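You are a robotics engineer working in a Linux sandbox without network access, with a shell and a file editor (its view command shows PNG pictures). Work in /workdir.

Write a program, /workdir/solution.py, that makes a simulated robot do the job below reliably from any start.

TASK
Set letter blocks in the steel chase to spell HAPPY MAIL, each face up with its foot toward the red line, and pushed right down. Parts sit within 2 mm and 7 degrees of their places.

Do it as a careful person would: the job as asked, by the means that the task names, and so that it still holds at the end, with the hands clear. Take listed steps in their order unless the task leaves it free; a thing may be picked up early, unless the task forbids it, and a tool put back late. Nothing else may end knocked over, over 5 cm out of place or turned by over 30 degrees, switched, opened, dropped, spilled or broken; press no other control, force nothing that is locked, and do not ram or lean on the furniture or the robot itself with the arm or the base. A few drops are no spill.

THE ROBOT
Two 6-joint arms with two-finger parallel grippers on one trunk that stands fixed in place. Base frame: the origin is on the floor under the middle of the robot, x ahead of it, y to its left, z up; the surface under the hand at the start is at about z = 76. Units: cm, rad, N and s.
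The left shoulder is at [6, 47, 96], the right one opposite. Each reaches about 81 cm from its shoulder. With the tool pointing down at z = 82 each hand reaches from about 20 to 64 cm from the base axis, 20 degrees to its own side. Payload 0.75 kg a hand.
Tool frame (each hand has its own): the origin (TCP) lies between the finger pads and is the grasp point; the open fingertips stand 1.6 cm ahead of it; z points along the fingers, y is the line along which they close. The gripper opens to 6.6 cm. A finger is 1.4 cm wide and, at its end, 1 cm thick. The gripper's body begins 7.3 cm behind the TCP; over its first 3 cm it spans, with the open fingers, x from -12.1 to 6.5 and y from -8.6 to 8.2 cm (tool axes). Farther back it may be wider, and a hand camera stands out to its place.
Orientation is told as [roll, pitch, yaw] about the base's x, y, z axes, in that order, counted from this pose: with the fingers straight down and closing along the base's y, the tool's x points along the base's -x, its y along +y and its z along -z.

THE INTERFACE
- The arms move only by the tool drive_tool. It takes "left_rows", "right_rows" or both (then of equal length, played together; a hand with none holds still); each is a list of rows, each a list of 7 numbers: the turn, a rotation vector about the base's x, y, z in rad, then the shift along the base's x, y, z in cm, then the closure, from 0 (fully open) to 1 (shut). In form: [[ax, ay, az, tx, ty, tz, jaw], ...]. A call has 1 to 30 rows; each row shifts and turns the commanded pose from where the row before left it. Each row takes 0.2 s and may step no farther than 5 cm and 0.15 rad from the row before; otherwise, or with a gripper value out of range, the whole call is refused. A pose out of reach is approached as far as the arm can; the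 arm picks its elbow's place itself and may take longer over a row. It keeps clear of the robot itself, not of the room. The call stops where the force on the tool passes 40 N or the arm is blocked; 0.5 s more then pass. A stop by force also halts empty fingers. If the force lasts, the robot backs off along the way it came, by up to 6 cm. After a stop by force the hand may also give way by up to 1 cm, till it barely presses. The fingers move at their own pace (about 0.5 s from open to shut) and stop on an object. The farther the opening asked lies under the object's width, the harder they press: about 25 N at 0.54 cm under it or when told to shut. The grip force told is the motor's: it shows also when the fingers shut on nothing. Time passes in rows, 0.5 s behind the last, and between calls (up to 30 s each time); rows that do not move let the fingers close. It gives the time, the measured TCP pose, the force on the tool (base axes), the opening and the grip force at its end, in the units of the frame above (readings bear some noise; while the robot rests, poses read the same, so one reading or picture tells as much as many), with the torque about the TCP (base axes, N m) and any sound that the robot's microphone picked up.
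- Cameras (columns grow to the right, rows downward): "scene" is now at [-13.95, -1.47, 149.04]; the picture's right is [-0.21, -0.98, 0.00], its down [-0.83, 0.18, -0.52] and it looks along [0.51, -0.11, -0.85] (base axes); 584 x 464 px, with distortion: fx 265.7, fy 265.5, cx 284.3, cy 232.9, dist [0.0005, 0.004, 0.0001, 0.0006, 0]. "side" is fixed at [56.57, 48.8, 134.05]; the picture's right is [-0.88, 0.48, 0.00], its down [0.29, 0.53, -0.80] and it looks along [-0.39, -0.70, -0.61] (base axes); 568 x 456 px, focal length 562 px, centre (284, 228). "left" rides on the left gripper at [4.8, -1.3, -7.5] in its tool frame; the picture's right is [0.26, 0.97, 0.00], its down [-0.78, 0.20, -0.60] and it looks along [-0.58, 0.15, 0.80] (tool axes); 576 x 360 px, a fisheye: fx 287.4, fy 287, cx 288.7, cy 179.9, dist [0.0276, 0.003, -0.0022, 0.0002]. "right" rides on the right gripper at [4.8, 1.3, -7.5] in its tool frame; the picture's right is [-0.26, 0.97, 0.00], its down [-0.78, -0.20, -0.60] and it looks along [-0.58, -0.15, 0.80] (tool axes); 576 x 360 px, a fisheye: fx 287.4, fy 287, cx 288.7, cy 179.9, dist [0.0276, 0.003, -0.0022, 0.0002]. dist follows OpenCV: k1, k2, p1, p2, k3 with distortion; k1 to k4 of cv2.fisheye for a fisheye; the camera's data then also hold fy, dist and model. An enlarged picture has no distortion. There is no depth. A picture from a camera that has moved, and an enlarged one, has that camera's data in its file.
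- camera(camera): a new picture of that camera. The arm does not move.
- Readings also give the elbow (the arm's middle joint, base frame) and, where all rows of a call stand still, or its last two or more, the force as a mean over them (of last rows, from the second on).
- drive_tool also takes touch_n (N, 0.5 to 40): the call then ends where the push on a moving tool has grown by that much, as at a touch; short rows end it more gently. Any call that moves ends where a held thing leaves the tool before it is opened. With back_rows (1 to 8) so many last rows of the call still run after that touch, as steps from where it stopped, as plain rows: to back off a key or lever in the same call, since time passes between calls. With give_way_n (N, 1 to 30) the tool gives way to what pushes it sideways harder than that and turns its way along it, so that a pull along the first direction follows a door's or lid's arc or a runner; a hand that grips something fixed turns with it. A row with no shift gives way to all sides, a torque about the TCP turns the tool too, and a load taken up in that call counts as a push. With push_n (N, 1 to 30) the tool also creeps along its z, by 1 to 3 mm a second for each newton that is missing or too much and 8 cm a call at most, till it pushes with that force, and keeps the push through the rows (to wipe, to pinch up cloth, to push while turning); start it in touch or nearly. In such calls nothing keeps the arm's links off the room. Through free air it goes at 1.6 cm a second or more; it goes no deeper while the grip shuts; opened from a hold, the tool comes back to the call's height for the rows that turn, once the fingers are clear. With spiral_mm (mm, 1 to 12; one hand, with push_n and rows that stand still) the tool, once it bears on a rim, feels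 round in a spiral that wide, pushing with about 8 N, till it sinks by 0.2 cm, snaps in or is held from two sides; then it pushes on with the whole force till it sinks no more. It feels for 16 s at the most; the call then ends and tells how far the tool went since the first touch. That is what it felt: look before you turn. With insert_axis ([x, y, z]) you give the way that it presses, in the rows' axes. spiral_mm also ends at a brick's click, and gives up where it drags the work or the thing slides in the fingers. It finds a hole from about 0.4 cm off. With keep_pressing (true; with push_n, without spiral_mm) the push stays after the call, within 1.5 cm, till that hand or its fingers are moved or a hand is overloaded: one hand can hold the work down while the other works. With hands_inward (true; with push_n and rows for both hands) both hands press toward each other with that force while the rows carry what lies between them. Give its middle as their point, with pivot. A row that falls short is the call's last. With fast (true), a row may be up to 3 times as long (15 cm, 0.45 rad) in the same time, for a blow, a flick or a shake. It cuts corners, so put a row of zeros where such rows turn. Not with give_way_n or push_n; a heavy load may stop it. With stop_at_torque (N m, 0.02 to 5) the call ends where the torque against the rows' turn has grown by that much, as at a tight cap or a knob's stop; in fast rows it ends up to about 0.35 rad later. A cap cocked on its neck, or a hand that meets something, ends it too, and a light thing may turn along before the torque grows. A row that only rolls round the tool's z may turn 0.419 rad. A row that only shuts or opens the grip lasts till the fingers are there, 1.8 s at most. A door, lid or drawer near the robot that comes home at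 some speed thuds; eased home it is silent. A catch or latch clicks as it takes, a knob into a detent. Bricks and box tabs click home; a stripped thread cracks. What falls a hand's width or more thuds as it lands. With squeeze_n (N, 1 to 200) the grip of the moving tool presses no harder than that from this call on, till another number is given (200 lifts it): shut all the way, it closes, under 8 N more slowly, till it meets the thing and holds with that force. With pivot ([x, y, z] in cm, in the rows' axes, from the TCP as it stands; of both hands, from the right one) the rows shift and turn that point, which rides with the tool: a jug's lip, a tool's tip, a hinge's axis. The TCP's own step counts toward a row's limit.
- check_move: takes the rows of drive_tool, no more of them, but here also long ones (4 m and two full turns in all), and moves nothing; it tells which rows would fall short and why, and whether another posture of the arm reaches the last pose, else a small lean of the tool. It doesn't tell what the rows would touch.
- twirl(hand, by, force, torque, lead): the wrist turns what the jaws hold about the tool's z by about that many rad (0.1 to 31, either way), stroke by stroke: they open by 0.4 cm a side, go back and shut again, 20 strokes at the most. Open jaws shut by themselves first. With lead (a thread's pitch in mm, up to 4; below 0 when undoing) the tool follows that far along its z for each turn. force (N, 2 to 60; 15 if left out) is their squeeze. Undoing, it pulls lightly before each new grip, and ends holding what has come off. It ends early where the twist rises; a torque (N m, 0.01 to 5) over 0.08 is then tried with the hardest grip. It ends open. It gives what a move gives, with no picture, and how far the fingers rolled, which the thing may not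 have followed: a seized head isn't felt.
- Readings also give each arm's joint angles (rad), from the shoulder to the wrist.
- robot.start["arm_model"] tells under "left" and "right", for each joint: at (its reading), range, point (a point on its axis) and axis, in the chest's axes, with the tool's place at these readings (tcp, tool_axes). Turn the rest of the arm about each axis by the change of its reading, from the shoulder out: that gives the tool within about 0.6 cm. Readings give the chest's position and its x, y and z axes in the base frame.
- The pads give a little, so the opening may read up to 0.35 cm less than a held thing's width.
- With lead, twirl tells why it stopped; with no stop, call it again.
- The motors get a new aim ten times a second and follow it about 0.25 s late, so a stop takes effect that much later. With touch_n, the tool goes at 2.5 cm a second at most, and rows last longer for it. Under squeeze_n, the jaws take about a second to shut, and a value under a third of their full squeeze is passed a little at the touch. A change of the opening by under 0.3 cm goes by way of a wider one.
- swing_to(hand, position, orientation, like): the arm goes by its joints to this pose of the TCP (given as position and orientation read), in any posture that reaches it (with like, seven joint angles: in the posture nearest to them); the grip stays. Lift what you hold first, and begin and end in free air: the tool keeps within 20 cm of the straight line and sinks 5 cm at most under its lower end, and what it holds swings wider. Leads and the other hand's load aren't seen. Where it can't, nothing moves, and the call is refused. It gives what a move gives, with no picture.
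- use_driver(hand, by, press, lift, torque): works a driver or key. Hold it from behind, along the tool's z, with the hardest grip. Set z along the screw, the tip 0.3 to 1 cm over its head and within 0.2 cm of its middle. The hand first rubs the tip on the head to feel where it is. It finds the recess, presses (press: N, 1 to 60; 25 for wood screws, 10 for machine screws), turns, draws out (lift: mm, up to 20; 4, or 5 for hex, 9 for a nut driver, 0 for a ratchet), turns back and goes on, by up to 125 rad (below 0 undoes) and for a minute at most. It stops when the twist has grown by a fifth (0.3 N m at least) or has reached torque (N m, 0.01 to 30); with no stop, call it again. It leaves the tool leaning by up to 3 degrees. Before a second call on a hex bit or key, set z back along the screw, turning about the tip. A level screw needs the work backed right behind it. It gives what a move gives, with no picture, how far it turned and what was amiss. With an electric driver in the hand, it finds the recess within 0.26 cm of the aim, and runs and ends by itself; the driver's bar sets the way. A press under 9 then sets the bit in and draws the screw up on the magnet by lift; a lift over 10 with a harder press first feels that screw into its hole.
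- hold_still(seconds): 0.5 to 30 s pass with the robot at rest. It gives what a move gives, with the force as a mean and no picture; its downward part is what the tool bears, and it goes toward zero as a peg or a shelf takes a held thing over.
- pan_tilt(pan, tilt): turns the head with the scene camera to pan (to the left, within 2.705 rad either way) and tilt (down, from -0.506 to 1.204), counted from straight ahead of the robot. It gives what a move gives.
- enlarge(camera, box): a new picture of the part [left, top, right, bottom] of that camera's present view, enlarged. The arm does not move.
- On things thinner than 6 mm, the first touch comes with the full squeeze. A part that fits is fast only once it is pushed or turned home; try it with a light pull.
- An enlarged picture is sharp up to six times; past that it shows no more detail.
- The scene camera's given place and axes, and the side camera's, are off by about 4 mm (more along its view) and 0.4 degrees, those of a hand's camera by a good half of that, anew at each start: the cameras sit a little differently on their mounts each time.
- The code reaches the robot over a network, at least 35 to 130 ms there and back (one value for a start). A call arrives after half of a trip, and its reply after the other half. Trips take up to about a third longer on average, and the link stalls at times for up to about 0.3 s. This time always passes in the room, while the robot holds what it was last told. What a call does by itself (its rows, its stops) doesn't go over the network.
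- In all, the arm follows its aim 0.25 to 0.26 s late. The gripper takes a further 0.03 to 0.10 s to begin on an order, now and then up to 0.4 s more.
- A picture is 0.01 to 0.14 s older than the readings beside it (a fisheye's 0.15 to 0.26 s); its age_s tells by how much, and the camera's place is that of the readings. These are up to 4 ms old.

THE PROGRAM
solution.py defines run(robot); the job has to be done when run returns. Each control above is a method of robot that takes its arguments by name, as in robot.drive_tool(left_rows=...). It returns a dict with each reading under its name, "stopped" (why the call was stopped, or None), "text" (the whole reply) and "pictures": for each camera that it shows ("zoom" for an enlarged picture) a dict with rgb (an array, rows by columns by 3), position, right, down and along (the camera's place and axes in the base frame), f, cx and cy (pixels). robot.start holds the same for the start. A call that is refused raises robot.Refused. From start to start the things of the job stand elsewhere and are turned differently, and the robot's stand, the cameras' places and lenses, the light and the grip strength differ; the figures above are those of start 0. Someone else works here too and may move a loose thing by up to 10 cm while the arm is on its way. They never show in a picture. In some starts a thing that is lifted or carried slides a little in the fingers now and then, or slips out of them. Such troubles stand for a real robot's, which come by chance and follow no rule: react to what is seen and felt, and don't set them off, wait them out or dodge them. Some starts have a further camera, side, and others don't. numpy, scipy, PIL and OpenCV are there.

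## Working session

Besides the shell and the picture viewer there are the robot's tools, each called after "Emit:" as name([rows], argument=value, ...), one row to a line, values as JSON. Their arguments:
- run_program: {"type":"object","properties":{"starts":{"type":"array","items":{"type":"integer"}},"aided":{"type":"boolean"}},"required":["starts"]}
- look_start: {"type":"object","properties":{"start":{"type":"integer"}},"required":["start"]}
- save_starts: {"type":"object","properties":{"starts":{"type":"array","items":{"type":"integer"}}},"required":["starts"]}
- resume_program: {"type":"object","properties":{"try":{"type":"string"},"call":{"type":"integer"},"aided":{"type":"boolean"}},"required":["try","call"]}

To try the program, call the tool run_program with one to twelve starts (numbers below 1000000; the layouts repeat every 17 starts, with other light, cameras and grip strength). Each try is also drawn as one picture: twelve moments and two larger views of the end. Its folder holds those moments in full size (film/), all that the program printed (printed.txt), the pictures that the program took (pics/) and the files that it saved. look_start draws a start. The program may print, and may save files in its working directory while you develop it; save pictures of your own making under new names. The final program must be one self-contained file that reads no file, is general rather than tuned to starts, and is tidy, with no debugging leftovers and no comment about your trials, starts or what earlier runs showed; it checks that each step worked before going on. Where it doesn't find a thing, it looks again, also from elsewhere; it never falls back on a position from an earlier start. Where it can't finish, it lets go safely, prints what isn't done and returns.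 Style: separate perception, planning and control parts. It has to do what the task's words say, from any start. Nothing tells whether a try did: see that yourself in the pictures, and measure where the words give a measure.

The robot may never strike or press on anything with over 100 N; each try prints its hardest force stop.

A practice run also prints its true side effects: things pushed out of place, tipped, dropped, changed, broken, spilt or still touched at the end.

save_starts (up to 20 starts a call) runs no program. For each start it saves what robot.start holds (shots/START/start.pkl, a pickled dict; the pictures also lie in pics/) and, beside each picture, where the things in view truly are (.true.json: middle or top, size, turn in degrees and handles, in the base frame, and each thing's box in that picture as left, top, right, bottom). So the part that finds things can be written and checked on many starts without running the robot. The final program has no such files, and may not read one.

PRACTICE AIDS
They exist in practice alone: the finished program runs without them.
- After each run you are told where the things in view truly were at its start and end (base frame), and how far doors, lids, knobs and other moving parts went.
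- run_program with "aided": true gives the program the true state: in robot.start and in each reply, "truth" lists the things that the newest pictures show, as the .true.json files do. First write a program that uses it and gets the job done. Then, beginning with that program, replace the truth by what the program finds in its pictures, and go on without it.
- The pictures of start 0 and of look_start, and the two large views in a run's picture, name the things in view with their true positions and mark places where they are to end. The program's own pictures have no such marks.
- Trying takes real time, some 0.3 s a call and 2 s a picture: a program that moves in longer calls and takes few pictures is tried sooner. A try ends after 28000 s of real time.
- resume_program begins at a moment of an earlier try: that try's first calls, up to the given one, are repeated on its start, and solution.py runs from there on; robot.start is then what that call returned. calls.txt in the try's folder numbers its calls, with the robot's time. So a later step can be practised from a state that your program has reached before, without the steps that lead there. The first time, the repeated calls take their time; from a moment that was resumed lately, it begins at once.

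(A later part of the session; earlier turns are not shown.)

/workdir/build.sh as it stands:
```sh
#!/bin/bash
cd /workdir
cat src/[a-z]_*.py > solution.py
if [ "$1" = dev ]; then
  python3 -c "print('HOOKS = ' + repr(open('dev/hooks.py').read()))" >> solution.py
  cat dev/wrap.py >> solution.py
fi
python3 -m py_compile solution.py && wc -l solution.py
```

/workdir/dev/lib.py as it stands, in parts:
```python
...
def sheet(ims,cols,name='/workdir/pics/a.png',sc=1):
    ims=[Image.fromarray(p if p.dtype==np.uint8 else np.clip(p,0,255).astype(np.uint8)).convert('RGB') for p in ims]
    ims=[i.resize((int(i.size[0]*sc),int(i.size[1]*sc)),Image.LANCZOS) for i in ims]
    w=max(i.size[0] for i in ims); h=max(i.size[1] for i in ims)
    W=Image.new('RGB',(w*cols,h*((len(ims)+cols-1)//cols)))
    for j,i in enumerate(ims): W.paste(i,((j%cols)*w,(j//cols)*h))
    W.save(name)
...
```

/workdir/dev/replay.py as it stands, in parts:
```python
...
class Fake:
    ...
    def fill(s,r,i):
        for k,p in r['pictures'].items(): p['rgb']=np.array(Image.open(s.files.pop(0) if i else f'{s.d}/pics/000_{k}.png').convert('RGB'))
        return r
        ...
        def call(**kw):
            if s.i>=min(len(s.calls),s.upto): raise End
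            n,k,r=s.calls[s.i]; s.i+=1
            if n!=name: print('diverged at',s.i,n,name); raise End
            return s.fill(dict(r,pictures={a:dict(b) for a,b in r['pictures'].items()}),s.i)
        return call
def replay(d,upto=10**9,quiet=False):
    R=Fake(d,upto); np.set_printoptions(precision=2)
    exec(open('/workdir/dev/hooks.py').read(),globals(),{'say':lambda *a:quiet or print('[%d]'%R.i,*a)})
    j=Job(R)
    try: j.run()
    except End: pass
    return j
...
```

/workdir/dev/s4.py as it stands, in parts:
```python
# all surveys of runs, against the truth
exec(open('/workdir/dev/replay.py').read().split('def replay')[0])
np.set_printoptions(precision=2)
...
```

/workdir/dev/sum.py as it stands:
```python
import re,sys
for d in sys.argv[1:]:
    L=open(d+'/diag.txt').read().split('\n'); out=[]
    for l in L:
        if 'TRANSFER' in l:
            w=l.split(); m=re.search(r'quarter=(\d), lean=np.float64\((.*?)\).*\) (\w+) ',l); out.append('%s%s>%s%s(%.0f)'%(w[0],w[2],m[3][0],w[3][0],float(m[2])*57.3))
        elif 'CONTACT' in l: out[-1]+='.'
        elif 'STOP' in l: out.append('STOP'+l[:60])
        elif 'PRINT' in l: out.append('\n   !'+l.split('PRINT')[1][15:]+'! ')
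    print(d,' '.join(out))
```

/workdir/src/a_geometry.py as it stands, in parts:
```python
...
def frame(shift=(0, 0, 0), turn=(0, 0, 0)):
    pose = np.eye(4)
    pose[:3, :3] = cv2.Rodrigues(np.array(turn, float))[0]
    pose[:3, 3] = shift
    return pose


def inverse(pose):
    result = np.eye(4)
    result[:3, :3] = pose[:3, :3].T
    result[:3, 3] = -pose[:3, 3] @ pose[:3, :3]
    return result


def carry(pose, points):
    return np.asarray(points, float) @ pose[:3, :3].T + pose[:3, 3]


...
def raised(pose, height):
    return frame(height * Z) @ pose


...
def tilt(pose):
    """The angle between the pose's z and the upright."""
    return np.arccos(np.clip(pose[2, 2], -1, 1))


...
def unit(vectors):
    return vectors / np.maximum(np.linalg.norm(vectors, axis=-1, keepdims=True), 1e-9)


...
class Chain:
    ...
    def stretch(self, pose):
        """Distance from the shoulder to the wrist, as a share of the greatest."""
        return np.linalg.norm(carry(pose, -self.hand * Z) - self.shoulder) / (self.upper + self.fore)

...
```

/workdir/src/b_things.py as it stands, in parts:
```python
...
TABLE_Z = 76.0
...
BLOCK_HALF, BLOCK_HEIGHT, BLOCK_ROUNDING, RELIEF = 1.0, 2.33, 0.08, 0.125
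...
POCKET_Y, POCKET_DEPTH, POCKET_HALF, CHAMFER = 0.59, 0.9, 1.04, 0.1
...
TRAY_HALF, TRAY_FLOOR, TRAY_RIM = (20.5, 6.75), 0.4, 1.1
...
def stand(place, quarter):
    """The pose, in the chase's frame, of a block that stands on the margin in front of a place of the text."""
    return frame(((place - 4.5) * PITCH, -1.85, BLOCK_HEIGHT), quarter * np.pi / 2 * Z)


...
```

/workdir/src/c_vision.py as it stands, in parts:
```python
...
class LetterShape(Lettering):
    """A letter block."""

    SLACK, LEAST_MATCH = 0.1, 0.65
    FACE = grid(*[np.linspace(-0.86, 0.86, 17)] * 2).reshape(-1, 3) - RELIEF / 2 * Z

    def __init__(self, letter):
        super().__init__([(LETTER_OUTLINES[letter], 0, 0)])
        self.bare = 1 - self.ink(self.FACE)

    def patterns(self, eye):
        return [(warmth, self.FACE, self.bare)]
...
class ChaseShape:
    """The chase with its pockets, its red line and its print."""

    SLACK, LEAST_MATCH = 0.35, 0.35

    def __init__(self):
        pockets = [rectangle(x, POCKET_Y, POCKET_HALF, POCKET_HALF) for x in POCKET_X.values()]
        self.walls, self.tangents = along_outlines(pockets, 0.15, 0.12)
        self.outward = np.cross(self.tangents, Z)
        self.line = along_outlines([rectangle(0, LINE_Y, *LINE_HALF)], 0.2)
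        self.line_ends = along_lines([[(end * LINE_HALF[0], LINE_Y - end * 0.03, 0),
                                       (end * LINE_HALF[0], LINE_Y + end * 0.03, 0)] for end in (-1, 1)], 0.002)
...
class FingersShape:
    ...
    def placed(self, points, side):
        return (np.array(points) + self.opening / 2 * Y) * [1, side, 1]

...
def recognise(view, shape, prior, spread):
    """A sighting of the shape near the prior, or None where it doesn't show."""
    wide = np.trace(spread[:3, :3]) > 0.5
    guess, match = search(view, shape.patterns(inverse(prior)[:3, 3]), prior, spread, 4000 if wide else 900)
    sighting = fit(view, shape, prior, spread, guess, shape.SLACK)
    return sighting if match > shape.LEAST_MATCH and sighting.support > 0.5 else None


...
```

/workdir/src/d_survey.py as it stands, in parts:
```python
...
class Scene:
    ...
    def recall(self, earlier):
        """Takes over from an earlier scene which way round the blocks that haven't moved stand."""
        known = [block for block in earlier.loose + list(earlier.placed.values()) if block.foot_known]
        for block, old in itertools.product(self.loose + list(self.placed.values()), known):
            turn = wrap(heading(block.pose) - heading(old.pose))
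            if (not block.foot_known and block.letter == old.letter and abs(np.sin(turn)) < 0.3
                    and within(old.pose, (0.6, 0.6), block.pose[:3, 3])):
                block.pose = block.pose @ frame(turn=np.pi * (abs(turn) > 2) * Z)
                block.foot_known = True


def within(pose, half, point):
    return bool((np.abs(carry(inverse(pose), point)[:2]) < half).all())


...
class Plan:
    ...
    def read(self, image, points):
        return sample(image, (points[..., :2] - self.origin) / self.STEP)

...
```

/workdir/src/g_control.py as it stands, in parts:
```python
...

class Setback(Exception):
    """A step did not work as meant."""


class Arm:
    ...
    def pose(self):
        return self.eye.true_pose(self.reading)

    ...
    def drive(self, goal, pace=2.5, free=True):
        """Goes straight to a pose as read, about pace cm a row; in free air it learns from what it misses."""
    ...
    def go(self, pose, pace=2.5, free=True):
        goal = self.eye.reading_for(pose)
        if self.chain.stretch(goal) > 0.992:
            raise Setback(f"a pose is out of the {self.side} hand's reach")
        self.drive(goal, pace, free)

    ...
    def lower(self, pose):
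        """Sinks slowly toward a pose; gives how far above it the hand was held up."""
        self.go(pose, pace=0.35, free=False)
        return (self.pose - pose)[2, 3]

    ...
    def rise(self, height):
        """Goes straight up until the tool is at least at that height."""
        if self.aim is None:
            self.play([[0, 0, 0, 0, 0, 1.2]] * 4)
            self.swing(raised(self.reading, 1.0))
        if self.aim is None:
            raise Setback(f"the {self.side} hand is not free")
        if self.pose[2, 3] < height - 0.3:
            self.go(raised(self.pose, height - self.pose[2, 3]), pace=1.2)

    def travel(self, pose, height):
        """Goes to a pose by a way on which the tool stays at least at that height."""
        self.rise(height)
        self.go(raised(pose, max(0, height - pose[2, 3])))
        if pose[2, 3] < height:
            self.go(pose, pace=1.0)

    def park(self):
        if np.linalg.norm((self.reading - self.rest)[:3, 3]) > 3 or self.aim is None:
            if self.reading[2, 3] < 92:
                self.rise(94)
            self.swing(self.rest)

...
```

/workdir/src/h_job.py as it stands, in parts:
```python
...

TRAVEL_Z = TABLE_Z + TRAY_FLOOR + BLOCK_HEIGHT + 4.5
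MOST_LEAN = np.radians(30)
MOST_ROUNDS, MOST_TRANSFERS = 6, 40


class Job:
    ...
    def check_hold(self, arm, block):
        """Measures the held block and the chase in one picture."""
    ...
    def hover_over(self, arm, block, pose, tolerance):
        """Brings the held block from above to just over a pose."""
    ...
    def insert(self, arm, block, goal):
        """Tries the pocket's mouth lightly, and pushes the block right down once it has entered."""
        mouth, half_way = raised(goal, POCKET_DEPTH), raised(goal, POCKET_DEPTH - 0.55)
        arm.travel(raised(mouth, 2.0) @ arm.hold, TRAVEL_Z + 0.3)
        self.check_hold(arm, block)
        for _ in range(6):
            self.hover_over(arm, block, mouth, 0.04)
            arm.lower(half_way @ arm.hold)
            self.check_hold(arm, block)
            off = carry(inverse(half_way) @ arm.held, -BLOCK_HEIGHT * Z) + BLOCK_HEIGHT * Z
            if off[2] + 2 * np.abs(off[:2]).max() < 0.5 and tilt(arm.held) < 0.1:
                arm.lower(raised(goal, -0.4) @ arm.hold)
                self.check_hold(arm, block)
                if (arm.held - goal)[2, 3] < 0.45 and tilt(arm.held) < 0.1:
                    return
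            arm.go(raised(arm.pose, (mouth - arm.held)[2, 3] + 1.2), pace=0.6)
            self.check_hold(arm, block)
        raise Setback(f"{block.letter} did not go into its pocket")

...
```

```bash
cd /workdir; python3 - <<'E'
p='src/c_vision.py'; s=open(p).read()
s=s.replace("SLACK, LEAST_MATCH = 0.1, 0.65","SLACK, LEAST_SCORE = 0.1, 1.42").replace("SLACK, LEAST_MATCH = 0.35, 0.35","SLACK, LEAST_SCORE = 0.35, 0.9")
s=s.replace("return sighting if match > shape.LEAST_MATCH and sighting.support > 0.5 else None","return sighting if match + sighting.support > shape.LEAST_SCORE else None")
open(p,'w').write(s)

p='src/d_survey.py'; s=open(p).read()
s=s.replace('''        """Takes over from an earlier scene which way round the blocks that haven't moved stand."""
''','''        """Takes over the set blocks that are now hidden, and which way round those that haven't moved stand."""
        for slot, block in earlier.placed.items():
            if slot not in self.placed and any(within(block.pose, (1.9, 3.5), b.pose[:3, 3]) for b in self.loose):
                self.placed[slot] = block
                self.loose = [b for b in self.loose if not within(block.pose, (1, 1), b.pose[:3, 3])]
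''')
open(p,'w').write(s)

p='src/g_control.py'; s=open(p).read()
s=s.replace('''        """Goes straight up until the tool is at least at that height."""''','''        """Goes up until the tool is at least at that height, drawing in where the reach demands it."""''')
s=s.replace('''            self.go(raised(self.pose, height - self.pose[2, 3]), pace=1.2)
''','''            goal = raised(self.reading, height - self.pose[2, 3])
            while self.chain.stretch(goal) > 0.985:
                goal[:2, 3] += 0.2 * unit((self.chain.shoulder - goal[:3, 3])[:2])
            self.drive(goal, pace=1.2)
''')
s=s.replace('''            if self.reading[2, 3] < 92:
                self.rise(94)
''','''            self.rise(TRAVEL_Z)
            self.rise(94)
''')
s=s.replace('''class Setback(Exception):''','''TRAVEL_Z = TABLE_Z + TRAY_FLOOR + BLOCK_HEIGHT + 4.5


class Setback(Exception):''')
open(p,'w').write(s)

p='src/h_job.py'; s=open(p).read()
s=s.replace("TRAVEL_Z = TABLE_Z + TRAY_FLOOR + BLOCK_HEIGHT + 4.5\n","")
s=s.replace('''        mouth, half_way = raised(goal, POCKET_DEPTH), raised(goal, POCKET_DEPTH - 0.55)
        arm.travel(raised(mouth, 2.0) @ arm.hold, TRAVEL_Z + 0.3)
        self.check_hold(arm, block)
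        for _ in range(6):
            self.hover_over(arm, block, mouth, 0.04)
            arm.lower(half_way @ arm.hold)
            self.check_hold(arm, block)
            off = carry(inverse(half_way) @ arm.held, -BLOCK_HEIGHT * Z) + BLOCK_HEIGHT * Z
            if off[2] + 2 * np.abs(off[:2]).max() < 0.5 and tilt(arm.held) < 0.1:
                arm.lower(raised(goal, -0.4) @ arm.hold)
                self.check_hold(arm, block)
                if (arm.held - goal)[2, 3] < 0.45 and tilt(arm.held) < 0.1:
                    return
            arm.go(raised(arm.pose, (mouth - arm.held)[2, 3] + 1.2), pace=0.6)
''','''        mouth, aside = raised(goal, POCKET_DEPTH), np.zeros(3)
        arm.travel(raised(mouth, 2.0) @ arm.hold, TRAVEL_Z + 0.3)
        self.check_hold(arm, block)
        for _ in range(6):
            self.hover_over(arm, block, mouth @ frame(aside), 0.04)
            arm.lower(mouth @ frame(aside - 0.55 * Z) @ arm.hold)
            self.check_hold(arm, block)
            off = carry(inverse(mouth) @ arm.held, -BLOCK_HEIGHT * Z) + BLOCK_HEIGHT * Z
            if off[2] + 2 * np.abs(off[:2]).max() < -0.1 and tilt(arm.held) < 0.1:
                arm.lower(goal @ frame(off * [1, 1, 0] - 0.4 * Z) @ arm.hold)
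                self.check_hold(arm, block)
                if (arm.held - goal)[2, 3] < 0.4 and tilt(arm.held) < 0.1:
                    return
            aside[:2] = np.clip(aside[:2] - 0.7 * off[:2], -0.13, 0.13)
            arm.go(raised(arm.pose, (mouth - arm.held)[2, 3] + 1.2), pace=0.6)
''')
s=s.replace("off * [1, 1, 0] - 0.4 * Z","off * [0.5, 0.5, 0] - 0.4 * Z")
open(p,'w').write(s)
E
./build.sh dev
```

```text
1393 solution.py
```

Emit:
run_program(starts=[107,112,113,114,115,116,117,118,119,127,125,120])

```text
start 107: the program ran to its end; ended at 515 s after 321 calls; force stops 0; side effects: none; picture: runs/015_start107/film.png
truly, at the start (base frame, cm): letter h block middle [48.1, 3.6, 77.6], turned -10.0 degrees; letter a block middle [43.7, -6.9, 77.6], turned 175.0 degrees; letter p block middle [43.4, 9.5, 77.6], turned -2.0 degrees; letter p block middle [49.1, -6.8, 77.6], turned 100.0 degrees; letter y block middle [43.5, 4.0, 77.6], turned -100.0 degrees; letter m block middle [42.4, -13.7, 77.6], turned 54.0 degrees; letter a block middle [47.5, 22.5, 77.6], turned -117.0 degrees; letter i block middle [48.6, 14.9, 77.6], turned -89.0 degrees; letter l block middle [43.1, 20.0, 77.6], turned -81.0 degrees; steel chase middle [34.2, 1.0, 76.7], turned -90.0 degrees; letter e block middle [43.6, -1.2, 77.6], turned -77.0 degrees; letter t block middle [49.2, -12.0, 77.6], turned -79.0 degrees; letter r block middle [49.0, -1.5, 77.6], turned -99.0 degrees; type tray middle [46.2, 4.0, 76.5], turned -89.0 degrees; letter o block middle [43.2, 14.8, 77.6], turned -94.0 degrees; letter s block middle [48.8, 9.4, 77.6], turned -99.0 degrees
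truly, at the end (base frame, cm): letter h block middle [34.8, 12.0, 77.7], turned -90.0 degrees; letter a block middle [34.8, -5.1, 77.7], turned -90.0 degrees; letter p block middle [34.8, 7.1, 77.7], turned -90.0 degrees; letter p block middle [34.8, 4.7, 77.7], turned -90.0 degrees; letter y block middle [34.8, 2.2, 77.7], turned -90.0 degrees; letter m block middle [34.8, -2.7, 77.7], turned -90.0 degrees; letter a block middle [34.8, 9.6, 77.7], turned -90.0 degrees; letter i block middle [34.8, -7.6, 77.7], turned -90.0 degrees; letter l block middle [34.8, -10.1, 77.7], turned -90.0 degrees; letter o block middle [43.2, 14.8, 77.6], turned -94.0 degrees; patterned paper strip middle [64.9, -35.2, 76.1]; black card strip middle [62.3, -27.5, 76.0]
Looking again: A is not where it was
Done.

start 112: the program ran to its end; ended at 606 s after 364 calls; force stops 0; side effects: none; picture: runs/015_start112/film.png
truly, at the start (base frame, cm): letter h block middle [49.3, -4.0, 77.6], turned -95.0 degrees; letter a block middle [41.7, -16.0, 77.6], turned -21.0 degrees; letter p block middle [43.9, 1.6, 77.6], turned -3.0 degrees; letter p block middle [49.3, -14.9, 77.6], turned 99.0 degrees; letter y block middle [44.3, -2.3, 77.6], turned 75.0 degrees; letter m block middle [36.5, -22.0, 77.2], turned 96.0 degrees; letter a block middle [47.5, 10.3, 77.6], turned -18.0 degrees; letter i block middle [49.3, 6.8, 77.6], turned -90.0 degrees; letter l block middle [42.4, 12.6, 77.6], turned 155.0 degrees; steel chase middle [34.2, -4.0, 76.7], turned -90.0 degrees; letter e block middle [43.9, -9.2, 77.6], turned -78.0 degrees; letter r block middle [49.3, -9.6, 77.6], turned -100.0 degrees; type tray middle [46.6, -4.0, 76.5], turned -90.0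 degrees; letter t block middle [49.3, -20.1, 77.6], turned -81.0 degrees; letter s block middle [49.3, 1.3, 77.6], turned -101.0 degrees; letter o block middle [43.9, 6.8, 77.6], turned -95.0 degrees
truly, at the end (base frame, cm): letter h block middle [34.8, 7.0, 77.7], turned -90.0 degrees; letter a block middle [34.8, -10.1, 77.7], turned -90.0 degrees; letter p block middle [34.8, 2.1, 77.7], turned -90.0 degrees; letter p block middle [34.8, -0.3, 77.7], turned -90.0 degrees; letter y block middle [34.8, -2.7, 77.7], turned -90.0 degrees; letter m block middle [34.8, -7.6, 77.7], turned -90.0 degrees; letter a block middle [34.8, 4.6, 77.7], turned -90.0 degrees; letter i block middle [34.8, -12.5, 77.7], turned -90.0 degrees; letter l block middle [34.8, -15.0, 77.7], turned -90.0 degrees; letter t block middle [49.3, -20.1, 77.6], turned -81.0 degrees; black card strip middle [62.3, -32.5, 76.0]; patterned paper strip middle [64.9, -40.2, 76.1]
Done.

start 113: the program ran to its end; ended at 469 s after 285 calls; force stops 0; side effects: none; picture: runs/015_start113/film.png
truly, at the start (base frame, cm): letter h block middle [44.0, 0.5, 77.6], turned -96.0 degrees; letter a block middle [38.5, -10.3, 77.6], turned 173.0 degrees; letter p block middle [38.7, 6.2, 77.6], turned -3.0 degrees; letter p block middle [43.9, -10.3, 77.6], turned 98.0 degrees; letter y block middle [39.8, 1.7, 77.6], turned -73.0 degrees; letter m block middle [31.1, -22.5, 77.2], turned 127.0 degrees; letter a block middle [44.1, 16.6, 77.6], turned -82.0 degrees; letter i block middle [45.0, 11.7, 77.6], turned 84.0 degrees; letter l block middle [37.1, 15.9, 77.6], turned 122.0 degrees; letter e block middle [38.6, -4.6, 77.6], turned -78.0 degrees; letter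 r block middle [44.0, -5.0, 77.6], turned -101.0 degrees; letter t block middle [43.9, -15.6, 77.6], turned -81.0 degrees; steel chase middle [29.2, 1.0, 76.7], turned -90.0 degrees; type tray middle [41.3, 0.6, 76.5], turned -90.0 degrees; letter s block middle [44.0, 5.9, 77.6], turned -101.0 degrees; letter o block middle [38.7, 11.4, 77.6], turned -96.0 degrees
truly, at the end (base frame, cm): letter h block middle [29.8, 12.0, 77.7], turned -90.0 degrees; letter a block middle [29.8, -5.1, 77.7], turned -90.0 degrees; letter p block middle [29.8, 7.1, 77.7], turned -90.0 degrees; letter p block middle [29.8, 4.7, 77.7], turned -90.0 degrees; letter y block middle [29.8, 2.2, 77.7], turned -90.0 degrees; letter m block middle [29.8, -2.7, 77.7], turned -90.0 degrees; letter a block middle [29.8, 9.5, 77.7], turned -90.0 degrees; letter i block middle [29.8, -7.6, 77.7], turned -90.0 degrees; letter l block middle [29.8, -10.0, 77.7], turned -90.0 degrees; patterned paper strip middle [59.9, -35.2, 76.1]; letter t block middle [43.9, -15.6, 77.6], turned -81.0 degrees; black card strip middle [57.3, -27.5, 76.0]; letter o block middle [38.7, 11.4, 77.6], turned -96.0 degrees; gift tag middle [55.0, 18.0, 76.0], turned 12.0 degrees
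Done.

start 114: the program ran to its end; ended at 632 s after 402 calls; force stops 0; side effects: none; picture: runs/015_start114/film.png
truly, at the start (base frame, cm): letter h block middle [49.1, -3.0, 77.6], turned -95.0 degrees; letter a block middle [44.6, -12.1, 77.6], turned -17.0 degrees; letter p block middle [43.7, 2.6, 77.6], turned -2.0 degrees; letter p block middle [49.2, -13.8, 77.6], turned 99.0 degrees; letter y block middle [43.7, -3.0, 77.6], turned -100.0 degrees; letter m block middle [40.6, -30.3, 77.2], turned -90.0 degrees; letter a block middle [49.0, 13.1, 77.6], turned -81.0 degrees; letter i block middle [49.0, 7.9, 77.6], turned -90.0 degrees; letter l block middle [41.2, 13.0, 77.6], turned -100.0 degrees; steel chase middle [34.2, -4.0, 76.7], turned -90.0 degrees; letter e block middle [43.8, -8.2, 77.6], turned -77.0 degrees; letter o block middle [43.6, 7.8, 77.6], turned -95.0 degrees; type tray middle [46.4, -3.0, 76.5], turned -89.0 degrees; letter r block middle [49.2, -8.5, 77.6], turned -100.0 degrees; letter t block middle [49.3, -19.0, 77.6], turned -80.0 degrees; letter s block middle [49.1, 2.4, 77.6], turned -100.0 degrees
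truly, at the end (base frame, cm): letter h block middle [34.8, 7.0, 77.7], turned -90.0 degrees; letter a block middle [34.8, -10.1, 77.7], turned -90.0 degrees; letter p block middle [34.8, 2.1, 77.7], turned -90.0 degrees; letter p block middle [34.8, -0.3, 77.7], turned -90.0 degrees; letter y block middle [34.8, -2.8, 77.7], turned -90.0 degrees; letter m block middle [34.8, -7.7, 77.7], turned -90.0 degrees; letter a block middle [34.8, 4.5, 77.7], turned -90.0 degrees; letter i block middle [34.8, -12.5, 77.7], turned -90.0 degrees; letter l block middle [34.8, -15.0, 77.7], turned -90.0 degrees; letter t block middle [49.3, -19.0, 77.6], turned -80.0 degrees; black card strip middle [62.3, -32.5, 76.0]; patterned paper strip middle [64.8, -40.2, 76.1]
Done.

start 115: the program ran to its end; ended at 651 s after 449 calls; force stops 0; side effects: none; picture: runs/015_start115/film.png
truly, at the start (base frame, cm): letter h block middle [43.6, -7.4, 77.6], turned -94.0 degrees; letter a block middle [38.4, -18.3, 77.6], turned 175.0 degrees; letter p block middle [38.3, -0.5, 77.6], turned -6.0 degrees; letter p block middle [43.8, -18.2, 77.6], turned 100.0 degrees; letter y block middle [38.2, -7.4, 77.6], turned -100.0 degrees; letter m block middle [30.6, -30.1, 77.2], turned -88.0 degrees; letter a block middle [43.3, 8.7, 77.6], turned -81.0 degrees; letter i block middle [43.4, 3.5, 77.6], turned -89.0 degrees; letter l block middle [36.1, 9.4, 77.6], turned 149.0 degrees; letter e block middle [38.3, -12.7, 77.6], turned -77.0 degrees; steel chase middle [29.2, -9.0, 76.7], turned -90.0 degrees; letter r block middle [43.7, -12.9, 77.6], turned -99.0 degrees; type tray middle [40.9, -7.4, 76.5], turned -89.0 degrees; letter o block middle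 [38.0, 3.3, 77.6], turned -94.0 degrees; letter s block middle [43.5, -2.0, 77.6], turned -99.0 degrees; letter t block middle [43.9, -23.5, 77.6], turned -79.0 degrees
truly, at the end (base frame, cm): letter h block middle [29.8, 2.1, 77.7], turned -90.0 degrees; letter a block middle [29.8, -15.1, 77.7], turned -90.0 degrees; letter p block middle [29.8, -5.3, 77.7], turned -90.0 degrees; letter p block middle [29.8, -2.9, 77.7], turned -90.0 degrees; letter y block middle [29.8, -7.7, 77.7], turned -90.0 degrees; letter m block middle [29.8, -12.6, 77.7], turned -90.0 degrees; letter a block middle [29.8, -0.4, 77.7], turned -90.0 degrees; letter i block middle [29.8, -17.5, 77.7], turned -90.0 degrees; letter l block middle [29.8, -20.0, 77.7], turned -90.0 degrees; letter t block middle [43.9, -23.5, 77.6], turned -79.0 degrees; black card strip middle [57.3, -37.5, 76.0]; patterned paper strip middle [59.9, -45.2, 76.1]; card scrap middle [54.5, -23.5, 76.0], turned -76.0 degrees; letter e block middle [38.3, -12.7, 77.6], turned -77.0 degrees; letter r block middle [43.7, -12.9, 77.6], turned -99.0 degrees; steel chase middle [29.2, -9.0, 76.7], turned -90.0 degrees
Done.

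start 116: the program ran to its end; ended at 532 s after 354 calls; force stops 0; side effects: none; picture: runs/015_start116/film.png
truly, at the start (base frame, cm): letter h block middle [43.8, -7.5, 77.6], turned -150.0 degrees; letter a block middle [38.9, -19.9, 77.6], turned 174.0 degrees; letter p block middle [38.9, -3.4, 77.6], turned -3.0 degrees; letter p block middle [42.9, -18.2, 77.6], turned -169.0 degrees; letter y block middle [38.9, -9.0, 77.6], turned -101.0 degrees; letter m block middle [27.8, -27.8, 77.2], turned -143.0 degrees; letter a block middle [44.3, 7.0, 77.6], turned -82.0 degrees; letter i block middle [44.3, 1.8, 77.6], turned -90.0 degrees; letter l block middle [38.6, 9.4, 77.6], turned 102.0 degrees; letter o block middle [38.9, 1.8, 77.6], turned -95.0 degrees; letter s block middle [44.3, -3.7, 77.6], turned -101.0 degrees; gift tag middle [55.0, 8.0, 76.0], turned 12.0 degrees; gift tag middle [54.0, 0.0, 76.0], turned -5.0 degrees; type tray middle [41.6, -9.0, 76.5], turned -90.0 degrees; steel chase middle [29.2, -9.0, 76.7], turned -90.0 degrees; journal card middle [65.0, 10.0, 76.0], turned -97.0 degrees
truly, at the end (base frame, cm): letter h block middle [29.8, 2.1, 77.7], turned -90.0 degrees; letter a block middle [29.8, -15.1, 77.7], turned -90.0 degrees; letter p block middle [29.8, -2.8, 77.7], turned -90.0 degrees; letter p block middle [29.8, -5.3, 77.7], turned -90.0 degrees; letter y block middle [29.8, -7.7, 77.7], turned -90.0 degrees; letter m block middle [29.8, -12.6, 77.7], turned -90.0 degrees; letter a block middle [29.8, -0.5, 77.7], turned -90.0 degrees; letter i block middle [29.8, -17.6, 77.7], turned -90.0 degrees; letter l block middle [29.8, -20.0, 77.7], turned -90.0 degrees; letter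 t block middle [44.3, -25.1, 77.6], turned -81.0 degrees; black card strip middle [57.3, -37.5, 76.0]; patterned paper strip middle [59.9, -45.2, 76.1]; letter e block middle [38.9, -14.2, 77.6], turned -78.0 degrees; card scrap middle [54.5, -23.5, 76.0], turned -76.0 degrees; letter r block middle [44.3, -14.5, 77.6], turned -100.0 degrees
truly, parts that move: letter scale tare button slides from 0 (shut) to 2 (open) mm: -0 at the start, -0 to -0 on the way, -0 at the end
Done.

start 117: the program ran to its end; ended at 473 s after 304 calls; force stops 0; side effects: none; picture: runs/015_start117/film.png
truly, at the start (base frame, cm): letter h block middle [42.9, -10.8, 77.6], turned 78.0 degrees; letter a block middle [38.9, -19.9, 77.6], turned 174.0 degrees; letter p block middle [36.6, -2.2, 77.6], turned -85.0 degrees; letter p block middle [44.3, -19.9, 77.6], turned 99.0 degrees; letter y block middle [38.9, -9.0, 77.6], turned -101.0 degrees; letter m block middle [30.3, -28.8, 77.2], turned -102.0 degrees; letter a block middle [46.6, 7.7, 77.6], turned -111.0 degrees; letter i block middle [45.2, 2.2, 77.6], turned 19.0 degrees; letter l block middle [37.3, 8.8, 77.6], turned 33.0 degrees; letter o block middle [38.9, 1.8, 77.6], turned -95.0 degrees; letter s block middle [44.3, -3.7, 77.6], turned -101.0 degrees; steel chase middle [29.2, -9.0, 76.7], turned -90.0 degrees; type tray middle [41.6, -9.0, 76.5], turned -90.0 degrees; letter e block middle [38.9, -14.2, 77.6], turned -78.0 degrees; letter r block middle [44.3, -14.6, 77.6], turned -100.0 degrees; gift tag middle [55.0, 8.0, 76.0], turned 12.0 degrees
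truly, at the end (base frame, cm): letter h block middle [29.8, 2.1, 77.7], turned -90.0 degrees; letter a block middle [29.8, -15.1, 77.7], turned -90.0 degrees; letter p block middle [29.8, -5.3, 77.7], turned -90.0 degrees; letter p block middle [29.8, -2.8, 77.7], turned -90.0 degrees; letter y block middle [29.8, -7.7, 77.7], turned -90.0 degrees; letter m block middle [29.8, -12.7, 77.7], turned -90.0 degrees; letter a block middle [29.8, -0.5, 77.7], turned -90.0 degrees; letter i block middle [29.9, -17.5, 77.9], turned -90.0 degrees; letter l block middle [29.8, -20.0, 77.7], turned -90.0 degrees; letter t block middle [44.3, -25.1, 77.6], turned -81.0 degrees; black card strip middle [57.3, -37.5, 76.0]; patterned paper strip middle [59.8, -45.2, 76.1]; letter e block middle [38.9, -14.2, 77.6], turned -78.0 degrees; card scrap middle [54.5, -23.5, 76.0], turned -76.0 degrees; letter r block middle [44.3, -14.6, 77.6], turned -100.0 degrees; steel chase middle [29.2, -9.0, 76.7], turned -90.0 degrees
truly, parts that move: letter scale tare button slides from 0 (shut) to 2 (open) mm: -0 at the start, -0 to -0 on the way, -0 at the end
Done.

start 118: the program ran to its end; ended at 496 s after 327 calls; force stops 0; side effects: none; picture: runs/015_start118/film.png
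truly, at the start (base frame, cm): letter h block middle [46.6, -8.1, 77.6], turned -88.0 degrees; letter a block middle [36.7, -17.7, 77.6], turned -92.0 degrees; letter p block middle [38.9, -3.4, 77.6], turned -3.0 degrees; letter p block middle [42.0, -21.3, 77.6], turned 133.0 degrees; letter y block middle [37.1, -8.6, 77.6], turned -159.0 degrees; letter m block middle [26.1, -33.9, 77.2], turned 77.0 degrees; letter a block middle [46.5, 8.1, 77.6], turned -58.0 degrees; letter i block middle [44.3, 1.8, 77.6], turned -90.0 degrees; letter l block middle [36.9, 6.2, 77.6], turned -111.0 degrees; letter e block middle [38.9, -14.2, 77.6], turned -78.0 degrees; steel chase middle [29.2, -9.0, 76.7], turned -90.0 degrees; letter o block middle [38.9, 1.8, 77.6], turned -95.0 degrees; letter r block middle [44.3, -14.6, 77.6], turned -100.0 degrees; type tray middle [41.6, -9.0, 76.5], turned -90.0 degrees; letter s block middle [44.3, -3.7, 77.6], turned -101.0 degrees; letter t block middle [44.3, -25.1, 77.6], turned -81.0 degrees
truly, at the end (base frame, cm): letter h block middle [29.8, 2.1, 77.7], turned -90.0 degrees; letter a block middle [29.8, -15.1, 77.7], turned -90.0 degrees; letter p block middle [29.8, -5.3, 77.7], turned -90.0 degrees; letter p block middle [29.8, -2.9, 77.7], turned -90.0 degrees; letter y block middle [29.8, -7.8, 77.7], turned -90.0 degrees; letter m block middle [29.8, -12.6, 77.7], turned -90.0 degrees; letter a block middle [29.8, -0.4, 77.7], turned -91.0 degrees; letter i block middle [29.8, -17.5, 77.7], turned -90.0 degrees; letter l block middle [29.8, -20.0, 77.7], turned -90.0 degrees; letter t block middle [44.3, -25.1, 77.6], turned -81.0 degrees; black card strip middle [57.3, -37.5, 76.0]; patterned paper strip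 middle [59.8, -45.2, 76.1]; letter e block middle [38.9, -14.2, 77.6], turned -78.0 degrees; card scrap middle [54.5, -23.5, 76.0], turned -76.0 degrees; letter r block middle [44.3, -14.6, 77.6], turned -100.0 degrees; steel chase middle [29.2, -9.0, 76.7], turned -90.0 degrees
Done.

start 119: the program ran to its end; ended at 496 s after 328 calls; force stops 0; side effects: none; picture: runs/015_start119/film.png
truly, at the start (base frame, cm): letter h block middle [44.0, -6.0, 77.6], turned -94.0 degrees; letter a block middle [39.0, -17.0, 77.6], turned 175.0 degrees; letter p block middle [38.5, -0.6, 77.6], turned -1.0 degrees; letter p block middle [43.9, -15.4, 77.6], turned -89.0 degrees; letter y block middle [36.6, -6.6, 77.6], turned -162.0 degrees; letter m block middle [32.5, -35.7, 77.2], turned -93.0 degrees; letter a block middle [44.5, 11.0, 77.6], turned -151.0 degrees; letter i block middle [43.7, 4.8, 77.6], turned -88.0 degrees; letter l block middle [38.1, 9.9, 77.6], turned -81.0 degrees; letter e block middle [38.8, -11.4, 77.6], turned -76.0 degrees; steel chase middle [29.2, -9.0, 76.7], turned -90.0 degrees; letter r block middle [44.2, -11.5, 77.6], turned -99.0 degrees; letter t block middle [44.5, -22.1, 77.6], turned -79.0 degrees; type tray middle [41.3, -6.1, 76.5], turned -88.0 degrees; letter s block middle [43.9, -0.7, 77.6], turned -99.0 degrees; letter o block middle [38.3, 4.6, 77.6], turned -93.0 degrees
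truly, at the end (base frame, cm): letter h block middle [29.8, 2.1, 77.7], turned -90.0 degrees; letter a block middle [29.8, -15.1, 77.7], turned -90.0 degrees; letter p block middle [29.8, -2.9, 77.7], turned -90.0 degrees; letter p block middle [29.8, -5.3, 77.7], turned -90.0 degrees; letter y block middle [29.8, -7.7, 77.7], turned -90.0 degrees; letter m block middle [29.8, -12.6, 77.7], turned -90.0 degrees; letter a block middle [29.8, -0.5, 77.7], turned -90.0 degrees; letter i block middle [29.8, -17.5, 77.7], turned -90.0 degrees; letter l block middle [29.8, -20.0, 77.7], turned -90.0 degrees; letter t block middle [44.5, -22.1, 77.6], turned -79.0 degrees; black card strip middle [57.3, -37.5, 76.0]; patterned paper strip middle [59.8, -45.2, 76.1]; card scrap middle [54.5, -23.5, 76.0], turned -76.0 degrees; letter e block middle [38.8, -11.4, 77.6], turned -76.0 degrees; letter r block middle [44.2, -11.5, 77.6], turned -99.0 degrees; steel chase middle [29.2, -9.0, 76.7], turned -90.0 degrees
Done.

start 127: the program ran to its end; ended at 487 s after 291 calls; force stops 0; side effects: none; picture: runs/015_start127/film.png
truly, at the start (base frame, cm): letter h block middle [44.3, 1.0, 77.6], turned -95.0 degrees; letter a block middle [38.9, -9.9, 77.6], turned 174.0 degrees; letter p block middle [37.0, 6.6, 77.6], turned 82.0 degrees; letter p block middle [44.3, -9.9, 77.6], turned 99.0 degrees; letter y block middle [37.9, 2.0, 77.6], turned 78.0 degrees; letter m block middle [29.5, -27.8, 77.2], turned 106.0 degrees; letter a block middle [45.5, 15.0, 77.6], turned -106.0 degrees; letter i block middle [44.4, 10.2, 77.6], turned -27.0 degrees; letter l block middle [37.6, 18.5, 77.6], turned -126.0 degrees; letter e block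 middle [38.9, -4.2, 77.6], turned -78.0 degrees; letter r block middle [44.3, -4.6, 77.6], turned -100.0 degrees; steel chase middle [29.2, 1.0, 76.7], turned -90.0 degrees; type tray middle [41.6, 1.0, 76.5], turned -90.0 degrees; letter t block middle [44.3, -15.1, 77.6], turned -81.0 degrees; letter s block middle [44.3, 6.3, 77.6], turned -101.0 degrees; letter o block middle [38.9, 11.8, 77.6], turned -95.0 degrees
truly, at the end (base frame, cm): letter h block middle [29.9, 12.0, 77.7], turned -90.0 degrees; letter a block middle [29.8, -5.1, 77.7], turned -90.0 degrees; letter p block middle [29.9, 7.1, 77.7], turned -90.0 degrees; letter p block middle [29.8, 4.7, 77.7], turned -90.0 degrees; letter y block middle [29.8, 2.2, 77.7], turned -90.0 degrees; letter m block middle [29.8, -2.7, 77.7], turned -90.0 degrees; letter a block middle [29.8, 9.5, 77.7], turned -90.0 degrees; letter i block middle [29.8, -7.6, 77.7], turned -90.0 degrees; letter l block middle [29.8, -10.1, 77.7], turned -90.0 degrees; patterned paper strip middle [59.9, -35.2, 76.1]; black card strip middle [57.3, -27.5, 76.0]; letter t block middle [44.3, -15.1, 77.6], turned -81.0 degrees; letter o block middle [38.9, 11.8, 77.6], turned -95.0 degrees; gift tag middle [55.0, 18.0, 76.0], turned 12.0 degrees
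Done.

start 125: the program ran to its end; ended at 701 s after 438 calls; force stops 0; side effects: none; picture: runs/015_start125/film.png
truly, at the start (base frame, cm): letter h block middle [43.5, -10.7, 77.6], turned 31.0 degrees; letter a block middle [39.1, -19.8, 77.6], turned 174.0 degrees; letter p block middle [39.0, -1.9, 77.6], turned -3.0 degrees; letter p block middle [44.5, -19.8, 77.6], turned 99.0 degrees; letter y block middle [39.1, -8.9, 77.6], turned -101.0 degrees; letter m block middle [33.7, -31.8, 77.2], turned 98.0 degrees; letter a block middle [46.8, 5.2, 77.6], turned 170.0 degrees; letter i block middle [47.1, 1.5, 77.6], turned -180.0 degrees; letter l block middle [39.1, 9.6, 77.6], turned -131.0 degrees; letter o block middle [39.1, 1.9, 77.6], turned -95.0 degrees; letter s block middle [44.5, -3.6, 77.6], turned -100.0 degrees; letter e block middle [39.1, -14.1, 77.6], turned -78.0 degrees; steel chase middle [29.2, -9.0, 76.7], turned -90.0 degrees; type tray middle [41.8, -8.9, 76.5], turned -90.0 degrees; letter r block middle [44.5, -14.4, 77.6], turned -100.0 degrees; gift tag middle [55.0, 8.0, 76.0], turned 12.0 degrees
truly, at the end (base frame, cm): letter h block middle [29.8, 2.1, 77.7], turned -90.0 degrees; letter a block middle [29.8, -15.1, 77.7], turned -90.0 degrees; letter p block middle [29.8, -2.8, 77.7], turned -90.0 degrees; letter p block middle [29.8, -5.3, 77.7], turned -90.0 degrees; letter y block middle [29.8, -7.7, 77.7], turned -90.0 degrees; letter m block middle [29.8, -12.6, 77.7], turned -90.0 degrees; letter a block middle [29.8, -0.4, 77.7], turned -89.0 degrees; letter i block middle [29.8, -17.5, 77.7], turned -90.0 degrees; letter l block middle [29.8, -20.0, 77.7], turned -90.0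 degrees; letter t block middle [44.5, -25.0, 77.6], turned -80.0 degrees; black card strip middle [57.3, -37.5, 76.0]; patterned paper strip middle [59.9, -45.2, 76.1]; letter e block middle [39.1, -14.1, 77.6], turned -78.0 degrees; card scrap middle [54.5, -23.5, 76.0], turned -76.0 degrees; letter r block middle [44.5, -14.4, 77.6], turned -100.0 degrees; steel chase middle [29.2, -9.0, 76.7], turned -90.0 degrees
truly, parts that move: letter scale tare button slides from 0 (shut) to 2 (open) mm: -0 at the start, -0 to -0 on the way, -0 at the end
Done.

start 120: the program ran to its end; ended at 621 s after 378 calls; force stops 0; side effects: none; picture: runs/015_start120/film.png
truly, at the start (base frame, cm): letter h block middle [49.3, -4.0, 77.6], turned -95.0 degrees; letter a block middle [43.9, -14.9, 77.6], turned 174.0 degrees; letter p block middle [43.9, 1.6, 77.6], turned -3.0 degrees; letter p block middle [49.3, -14.9, 77.6], turned 99.0 degrees; letter y block middle [43.9, -4.0, 77.6], turned -101.0 degrees; letter m block middle [30.9, -21.4, 77.2], turned -29.0 degrees; letter a block middle [51.5, 14.7, 77.6], turned -72.0 degrees; letter i block middle [49.3, 6.8, 77.6], turned -90.0 degrees; letter l block middle [43.9, 12.1, 77.6], turned -83.0 degrees; letter o block middle [43.9, 6.8, 77.6], turned -95.0 degrees; steel chase middle [34.2, -4.0, 76.7], turned -90.0 degrees; letter e block middle [43.9, -9.2, 77.6], turned -78.0 degrees; letter s block middle [49.3, 1.3, 77.6], turned -101.0 degrees; letter r block middle [49.3, -9.6, 77.6], turned -100.0 degrees; letter t block middle [49.3, -20.1, 77.6], turned -81.0 degrees; type tray middle [46.6, -4.0, 76.5], turned -90.0 degrees
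truly, at the end (base frame, cm): letter h block middle [34.8, 7.1, 77.7], turned -90.0 degrees; letter a block middle [34.8, -10.1, 77.7], turned -90.0 degrees; letter p block middle [34.8, 2.1, 77.7], turned -90.0 degrees; letter p block middle [34.8, -0.3, 77.7], turned -90.0 degrees; letter y block middle [34.8, -2.7, 77.7], turned -90.0 degrees; letter m block middle [34.8, -7.7, 77.7], turned -90.0 degrees; letter a block middle [34.8, 4.6, 77.7], turned -90.0 degrees; letter i block middle [34.8, -12.5, 77.7], turned -90.0 degrees; letter l block middle [34.8, -15.0, 77.7], turned -90.0 degrees; letter t block middle [49.3, -20.1, 77.6], turned -80.0 degrees; black card strip middle [62.3, -32.5, 76.0]; patterned paper strip middle [64.9, -40.2, 76.1]
Looking again: I is not between the fingers
Done.
```

```bash
cd /workdir; cp solution.py /tmp/sol015.py; mkdir -p keep; cp -r src keep/src015; python3 dev/sum.py runs/015_* | cut -c1-260; awk '/TRANSFER I/{p=1} /TRANSFER L/{p=0} p' runs/015_start117/diag.txt | tail -22 | grep -v "hold change" | cut -c1-135;  grep -B14 "LET GO" runs/015_start120/diag.txt | cut -c1-135
```

```text
runs/015_start107 [21]H>0l(14).... [51]A>1l(0).... [76]P>2l(0).... [116]P>Nr(14).... [139]P>3l(0).... [167]Y>4l(7).... [198]M>6r(0).... [224]A>7r(0) 
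   ! A is not where it was!  [238]A>7r(0).... [268]I>8l(14).... [290]L>9l(22).... 
   !! 
runs/015_start112 [21]H>0r(14).... [54]A>1l(0).... [77]P>2l(7).... [109]P>3r(0)..... [155]Y>4r(7).... [182]M>6r(0)..... [219]A>7r(0).... [254]I>8l(22)...... [306]L>Nl(0)... [329]L>9r(0).... 
   !! 
runs/015_start113 [21]H>0l(14).... [44]A>1l(0).... [67]P>2l(0).... [106]P>3r(-7).... [130]Y>4l(7).... [156]M>6r(0).... [185]A>7r(0).... [220]I>8l(7).... [247]L>9l(14).... 
   !! 
runs/015_start114 [21]H>0r(22)..... [73]A>1l(0).... [102]P>2l(7)..... [141]P>3r(0).... [173]Y>4r(-7)..... [206]M>6r(0)...... [251]A>7r(0).... [282]I>Nl(7).... [304]I>8r(0)..... [342]L>Nl(0)... [366]L>9r(0).... 
   !! 
runs/015_start115 [21]H>0r(0)..... [64]A>1l(0)....... [132]P>2r(0)...... [182]P>3r(7)....... [238]Y>4r(0).... [266]M>6r(0).... [295]A>7r(0).... [325]I>8r(-22)...... [380]L>Nl(0)... [412]L>9r(0).... 
   !! 
runs/015_start116 [21]H>0r(0).... [63]A>1l(0).... [96]P>2r(0).... [125]P>3r(0).... [151]Y>4r(0).... [177]M>6r(0)..... [216]A>7r(0).... [245]I>8r(-22)..... [287]L>Nl(0)... [309]L>9r(0).... 
   !! 
runs/015_start117 [21]H>0r(0).... [54]A>1l(7).... [83]P>2r(0)..... [117]P>3r(0).... [140]Y>4r(0).... [163]M>6r(0)..... [197]A>7r(0).... [227]I>8r(14)..... [266]L>9r(22).... 
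   !! 
runs/015_start118 [21]H>0r(7).... [57]A>1l(7).... [87]P>2r(0).... [112]P>3r(0).... [144]Y>4r(0).... [172]M>6r(0).... [202]A>7r(0).... [231]I>8r(-22)...... [279]L>9r(-14)..... 
   !! 
runs/015_start119 [21]H>0r(0).... [64]A>1l(0).... [92]P>2r(7).... [124]P>3r(0).... [147]Y>4r(0).... [174]M>6r(0).... [204]A>7r(0).... [234]I>8r(-22).... [263]L>Nl(0)... [288]L>9r(0).... 
   !! 
runs/015_start120 [21]H>0r(22)..... [69]A>1l(0).... [94]P>2l(14)...... [145]P>3r(0).... [174]Y>4r(-7)..... [210]M>6r(0).... [237]A>7r(0).... [270]I>Nl(14). 
   ! I is not between the fingers!  [291]I>8r(-14).... [317]L>Nl(0)... [343]L>9r(0).... 
   !! 
runs/015_start125 [21]H>0r(0).... [55]A>1l(-7).... [99]P>2r(7).... [126]P>3r(0)....... [186]Y>4r(0).... [211]M>6r(0).... [237]A>7r(0)..... [276]I>Nl(14).... [298]I>8r(0)..... [339]L>Nl(0)... [363]L>9r(0)........ 
   !! 
runs/015_start127 [21]H>0l(14)..... [62]A>1l(0).... [86]P>2l(0).... [122]P>3r(-7).... [145]Y>4l(0).... [170]M>6r(0).... [199]A>7r(0).... [230]I>8l(14).... [253]L>9l(14).... 
   !! 
[255]    fit Chase match 0.79 sup 0.82 d [-0.13  0.08 -0.04  0.37  0.1  -0.02] sd [0.36 0.44 0.9  1.47 0.52 0.19]
[255]   HELD I foot mm [ 1.3  -1.24  8.97] tilt 0.2 depth 1.00
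[256]     go r [ 29.52 -17.17  80.88] off mm [0.   0.12 1.96] deg [ 0.17 -0.12  0.02] 
[257]     go r [ 29.52 -17.17  80.88] off mm [-0.3   0.92  0.75] deg [0.12 0.11 0.09] 
[258]     go r [ 29.52 -17.17  80.88] off mm [-0.1   0.02  0.85] deg [ 0.   -0.05  0.12] 
[258]   settled [-0.1   0.02  1.95]
[259]     go r [ 29.52 -17.17  79.72] off mm [0.81 0.7  1.85] deg [ 0.41 -0.11 -0.13] CONTACT
[260]    fit I match 0.99 sup 1.00 d [-0.08  0.05 -0.55  1.45  0.53 -0.29] sd [2.09 0.62 2.   1.43 5.73 1.43]
[260]    fit Chase match 0.77 sup 0.83 d [-0.34  0.16  0.47  0.53  0.2  -0.05] sd [0.44 0.53 0.93 1.47 0.52 0.2 ]
[260]   HELD I foot mm [ 0.02  0.47 -4.4 ] tilt 1.8 depth 0.95
[261]     go r [ 29.64 -17.08  79.02] off mm [ 0.31 -0.09  3.38] deg [ 0.05 -0.24 -0.26] CONTACT
[262]    fit I match 0.99 sup 1.00 d [ 0.04 -0.04  0.3  -0.89 -0.23  0.1 ] sd [2.09 0.62 2.   1.43 5.73 1.43]
[262]    fit Chase match 0.74 sup 0.79 d [ 0.03  0.08  0.19  0.33  0.18 -0.04] sd [0.38 0.47 0.91 1.47 0.52 0.19]
[262]   HELD I foot mm [ 0.15  0.18 -9.29] tilt 0.7 depth 0.97
[263]     go r [ 29.66 -17.08  79.36] off mm [0.3 0.3 0.1] deg [ 0.  0. -0.] CONTACT
[264]   opening 3.0 2.96
[265]     go r [ 29.7  -17.03  81.83] off mm [-0.46 -0.18  1.21] deg [0.19 0.02 0.  ] 
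[266]    fit I match 0.99 sup 1.00 d [ 0.08  0.13  0.04 -0.02 -0.93  0.13] sd [1.16 1.16 3.12 3.11 3.1  2.88]
[266]   block moved [ 0.06  0.1   0.04 -0.02 -0.79  0.13]
[270]   foot as believed False
[270] TRANSFER I left Grip(quarter=3, lean=np.float64(0.24434609527920614), depth=1.05, opening=3.0) None 4.2 [49.96  6.88 78.73]
[271]     go l [49.22  6.88 83.23] off mm [-0.93  1.35 -2.42] deg [ 0.35  0.34 -0.05] 
[272]     go l [49.22  6.88 82.51] off mm [-0.85  1.18 -1.6 ] deg [ 0.45  0.41 -0.18] 
[273]   opening 3.0 2.98
[274]    fit I match 0.98 sup 1.00 d [-0.2  -0.41 -0.1  -0.13 -0.34 -0.15] sd [2.08 1.9  1.28 1.23 1.21 2.33]
[274]   block moved [-0.11 -0.25 -0.    0.    0.   -0.15]
[275]     go l [49.2   6.89 80.91] off mm [-1.09 -0.21 -0.47] deg [-0.1   0.16 -0.22] 
[276]     go l [49.2   6.89 80.86] off mm [ 0.69  0.09 -1.  ] deg [0.01 0.   0.06] 
[276]   settled [ 0.69  0.09 -1.47]
[277]     go l [49.2   6.89 79.41] off mm [-0.03  0.59  1.03] deg [-0.03  0.11  0.27] CONTACT
[278]     go l [49.2   6.89 79.38] off mm [-0.54 -0.09 -0.15] deg [-0.01  0.17  0.  ] 
[278]   settled [-0.54 -0.09  0.6 ]
[279]   opening 0 0.0
[279] LET GO I is not between the fingers
```

```bash
cd /workdir; awk '/TRANSFER L/{p=1} p' runs/015_start117/diag.txt | grep "HELD\|CONTACT\|opening\|moved" | cut -c1-135; cat > dev/pics.py <<'E'
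# python3 dev/pics.py run cols scale call... -> sheet of the pictures taken in those calls
exec(open('/workdir/dev/replay.py').read().split('def replay')[0])
R=Fake(sys.argv[1]); ims=[]
for i,(n,k,r) in enumerate(R.calls):
    fs=[R.files.pop(0) for _ in r['pictures']]
    if fs and any(str(i+1)==a or ('-' in a and int(a.split('-')[0])<=i+1<=int(a.split('-')[1])) for a in sys.argv[4:]):
        im=(255*(np.array(Image.open(fs[0]).convert('RGB'))/255)**.7).astype(np.uint8); cv2.putText(im,str(i+1),(5,25),0,.8,(255,0,0),2); ims.append(im)
sheet(ims,int(sys.argv[2]),sc=float(sys.argv[3]))
E
python3 dev/pics.py runs/015_start117 4 0.8 266 272-304
```

```text
[266] TRANSFER L right Grip(quarter=2, lean=np.float64(0.3839724354387525), depth=1.05, opening=3.0) 9 2.1 [36.84  8.36 78.73]
[270]   opening 3.0 2.96
[271]   block moved [ 1.43  0.39 -0.    0.    0.    1.24]
[273]     go r [36.16  7.95 79.36] off mm [-2.97 -1.67 -3.44] deg [-0.47  0.45 -0.21] CONTACT
[280]   opening 0 1.88
[284]   HELD L foot mm [ 0.99 -0.07 19.16] tilt 0.4 depth 0.80
[286]   HELD L foot mm [-0.77 -0.28  8.54] tilt 0.6 depth 0.77
[289]     go r [ 29.61 -19.29  79.83] off mm [-0.2  -0.57  0.6 ] deg [ 0.09 -0.02 -0.05] CONTACT
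[290]   HELD L foot mm [ 0.4  -0.14 -4.48] tilt 0.7 depth 0.81
[291]     go r [ 29.61 -19.3   79.04] off mm [ 0.36 -0.49  4.  ] deg [ 0.33 -0.03 -0.32] CONTACT
[292]   HELD L foot mm [ 0.5   0.07 -8.97] tilt 0.5 depth 0.81
[293]     go r [ 29.62 -19.36  79.44] off mm [0.12 0.19 0.12] deg [-0.23 -0.1   0.15] CONTACT
[294]   opening 3.0 2.99
[296]   block moved [ 0.31  0.14  0.04  0.01 -0.53 -0.21]
```

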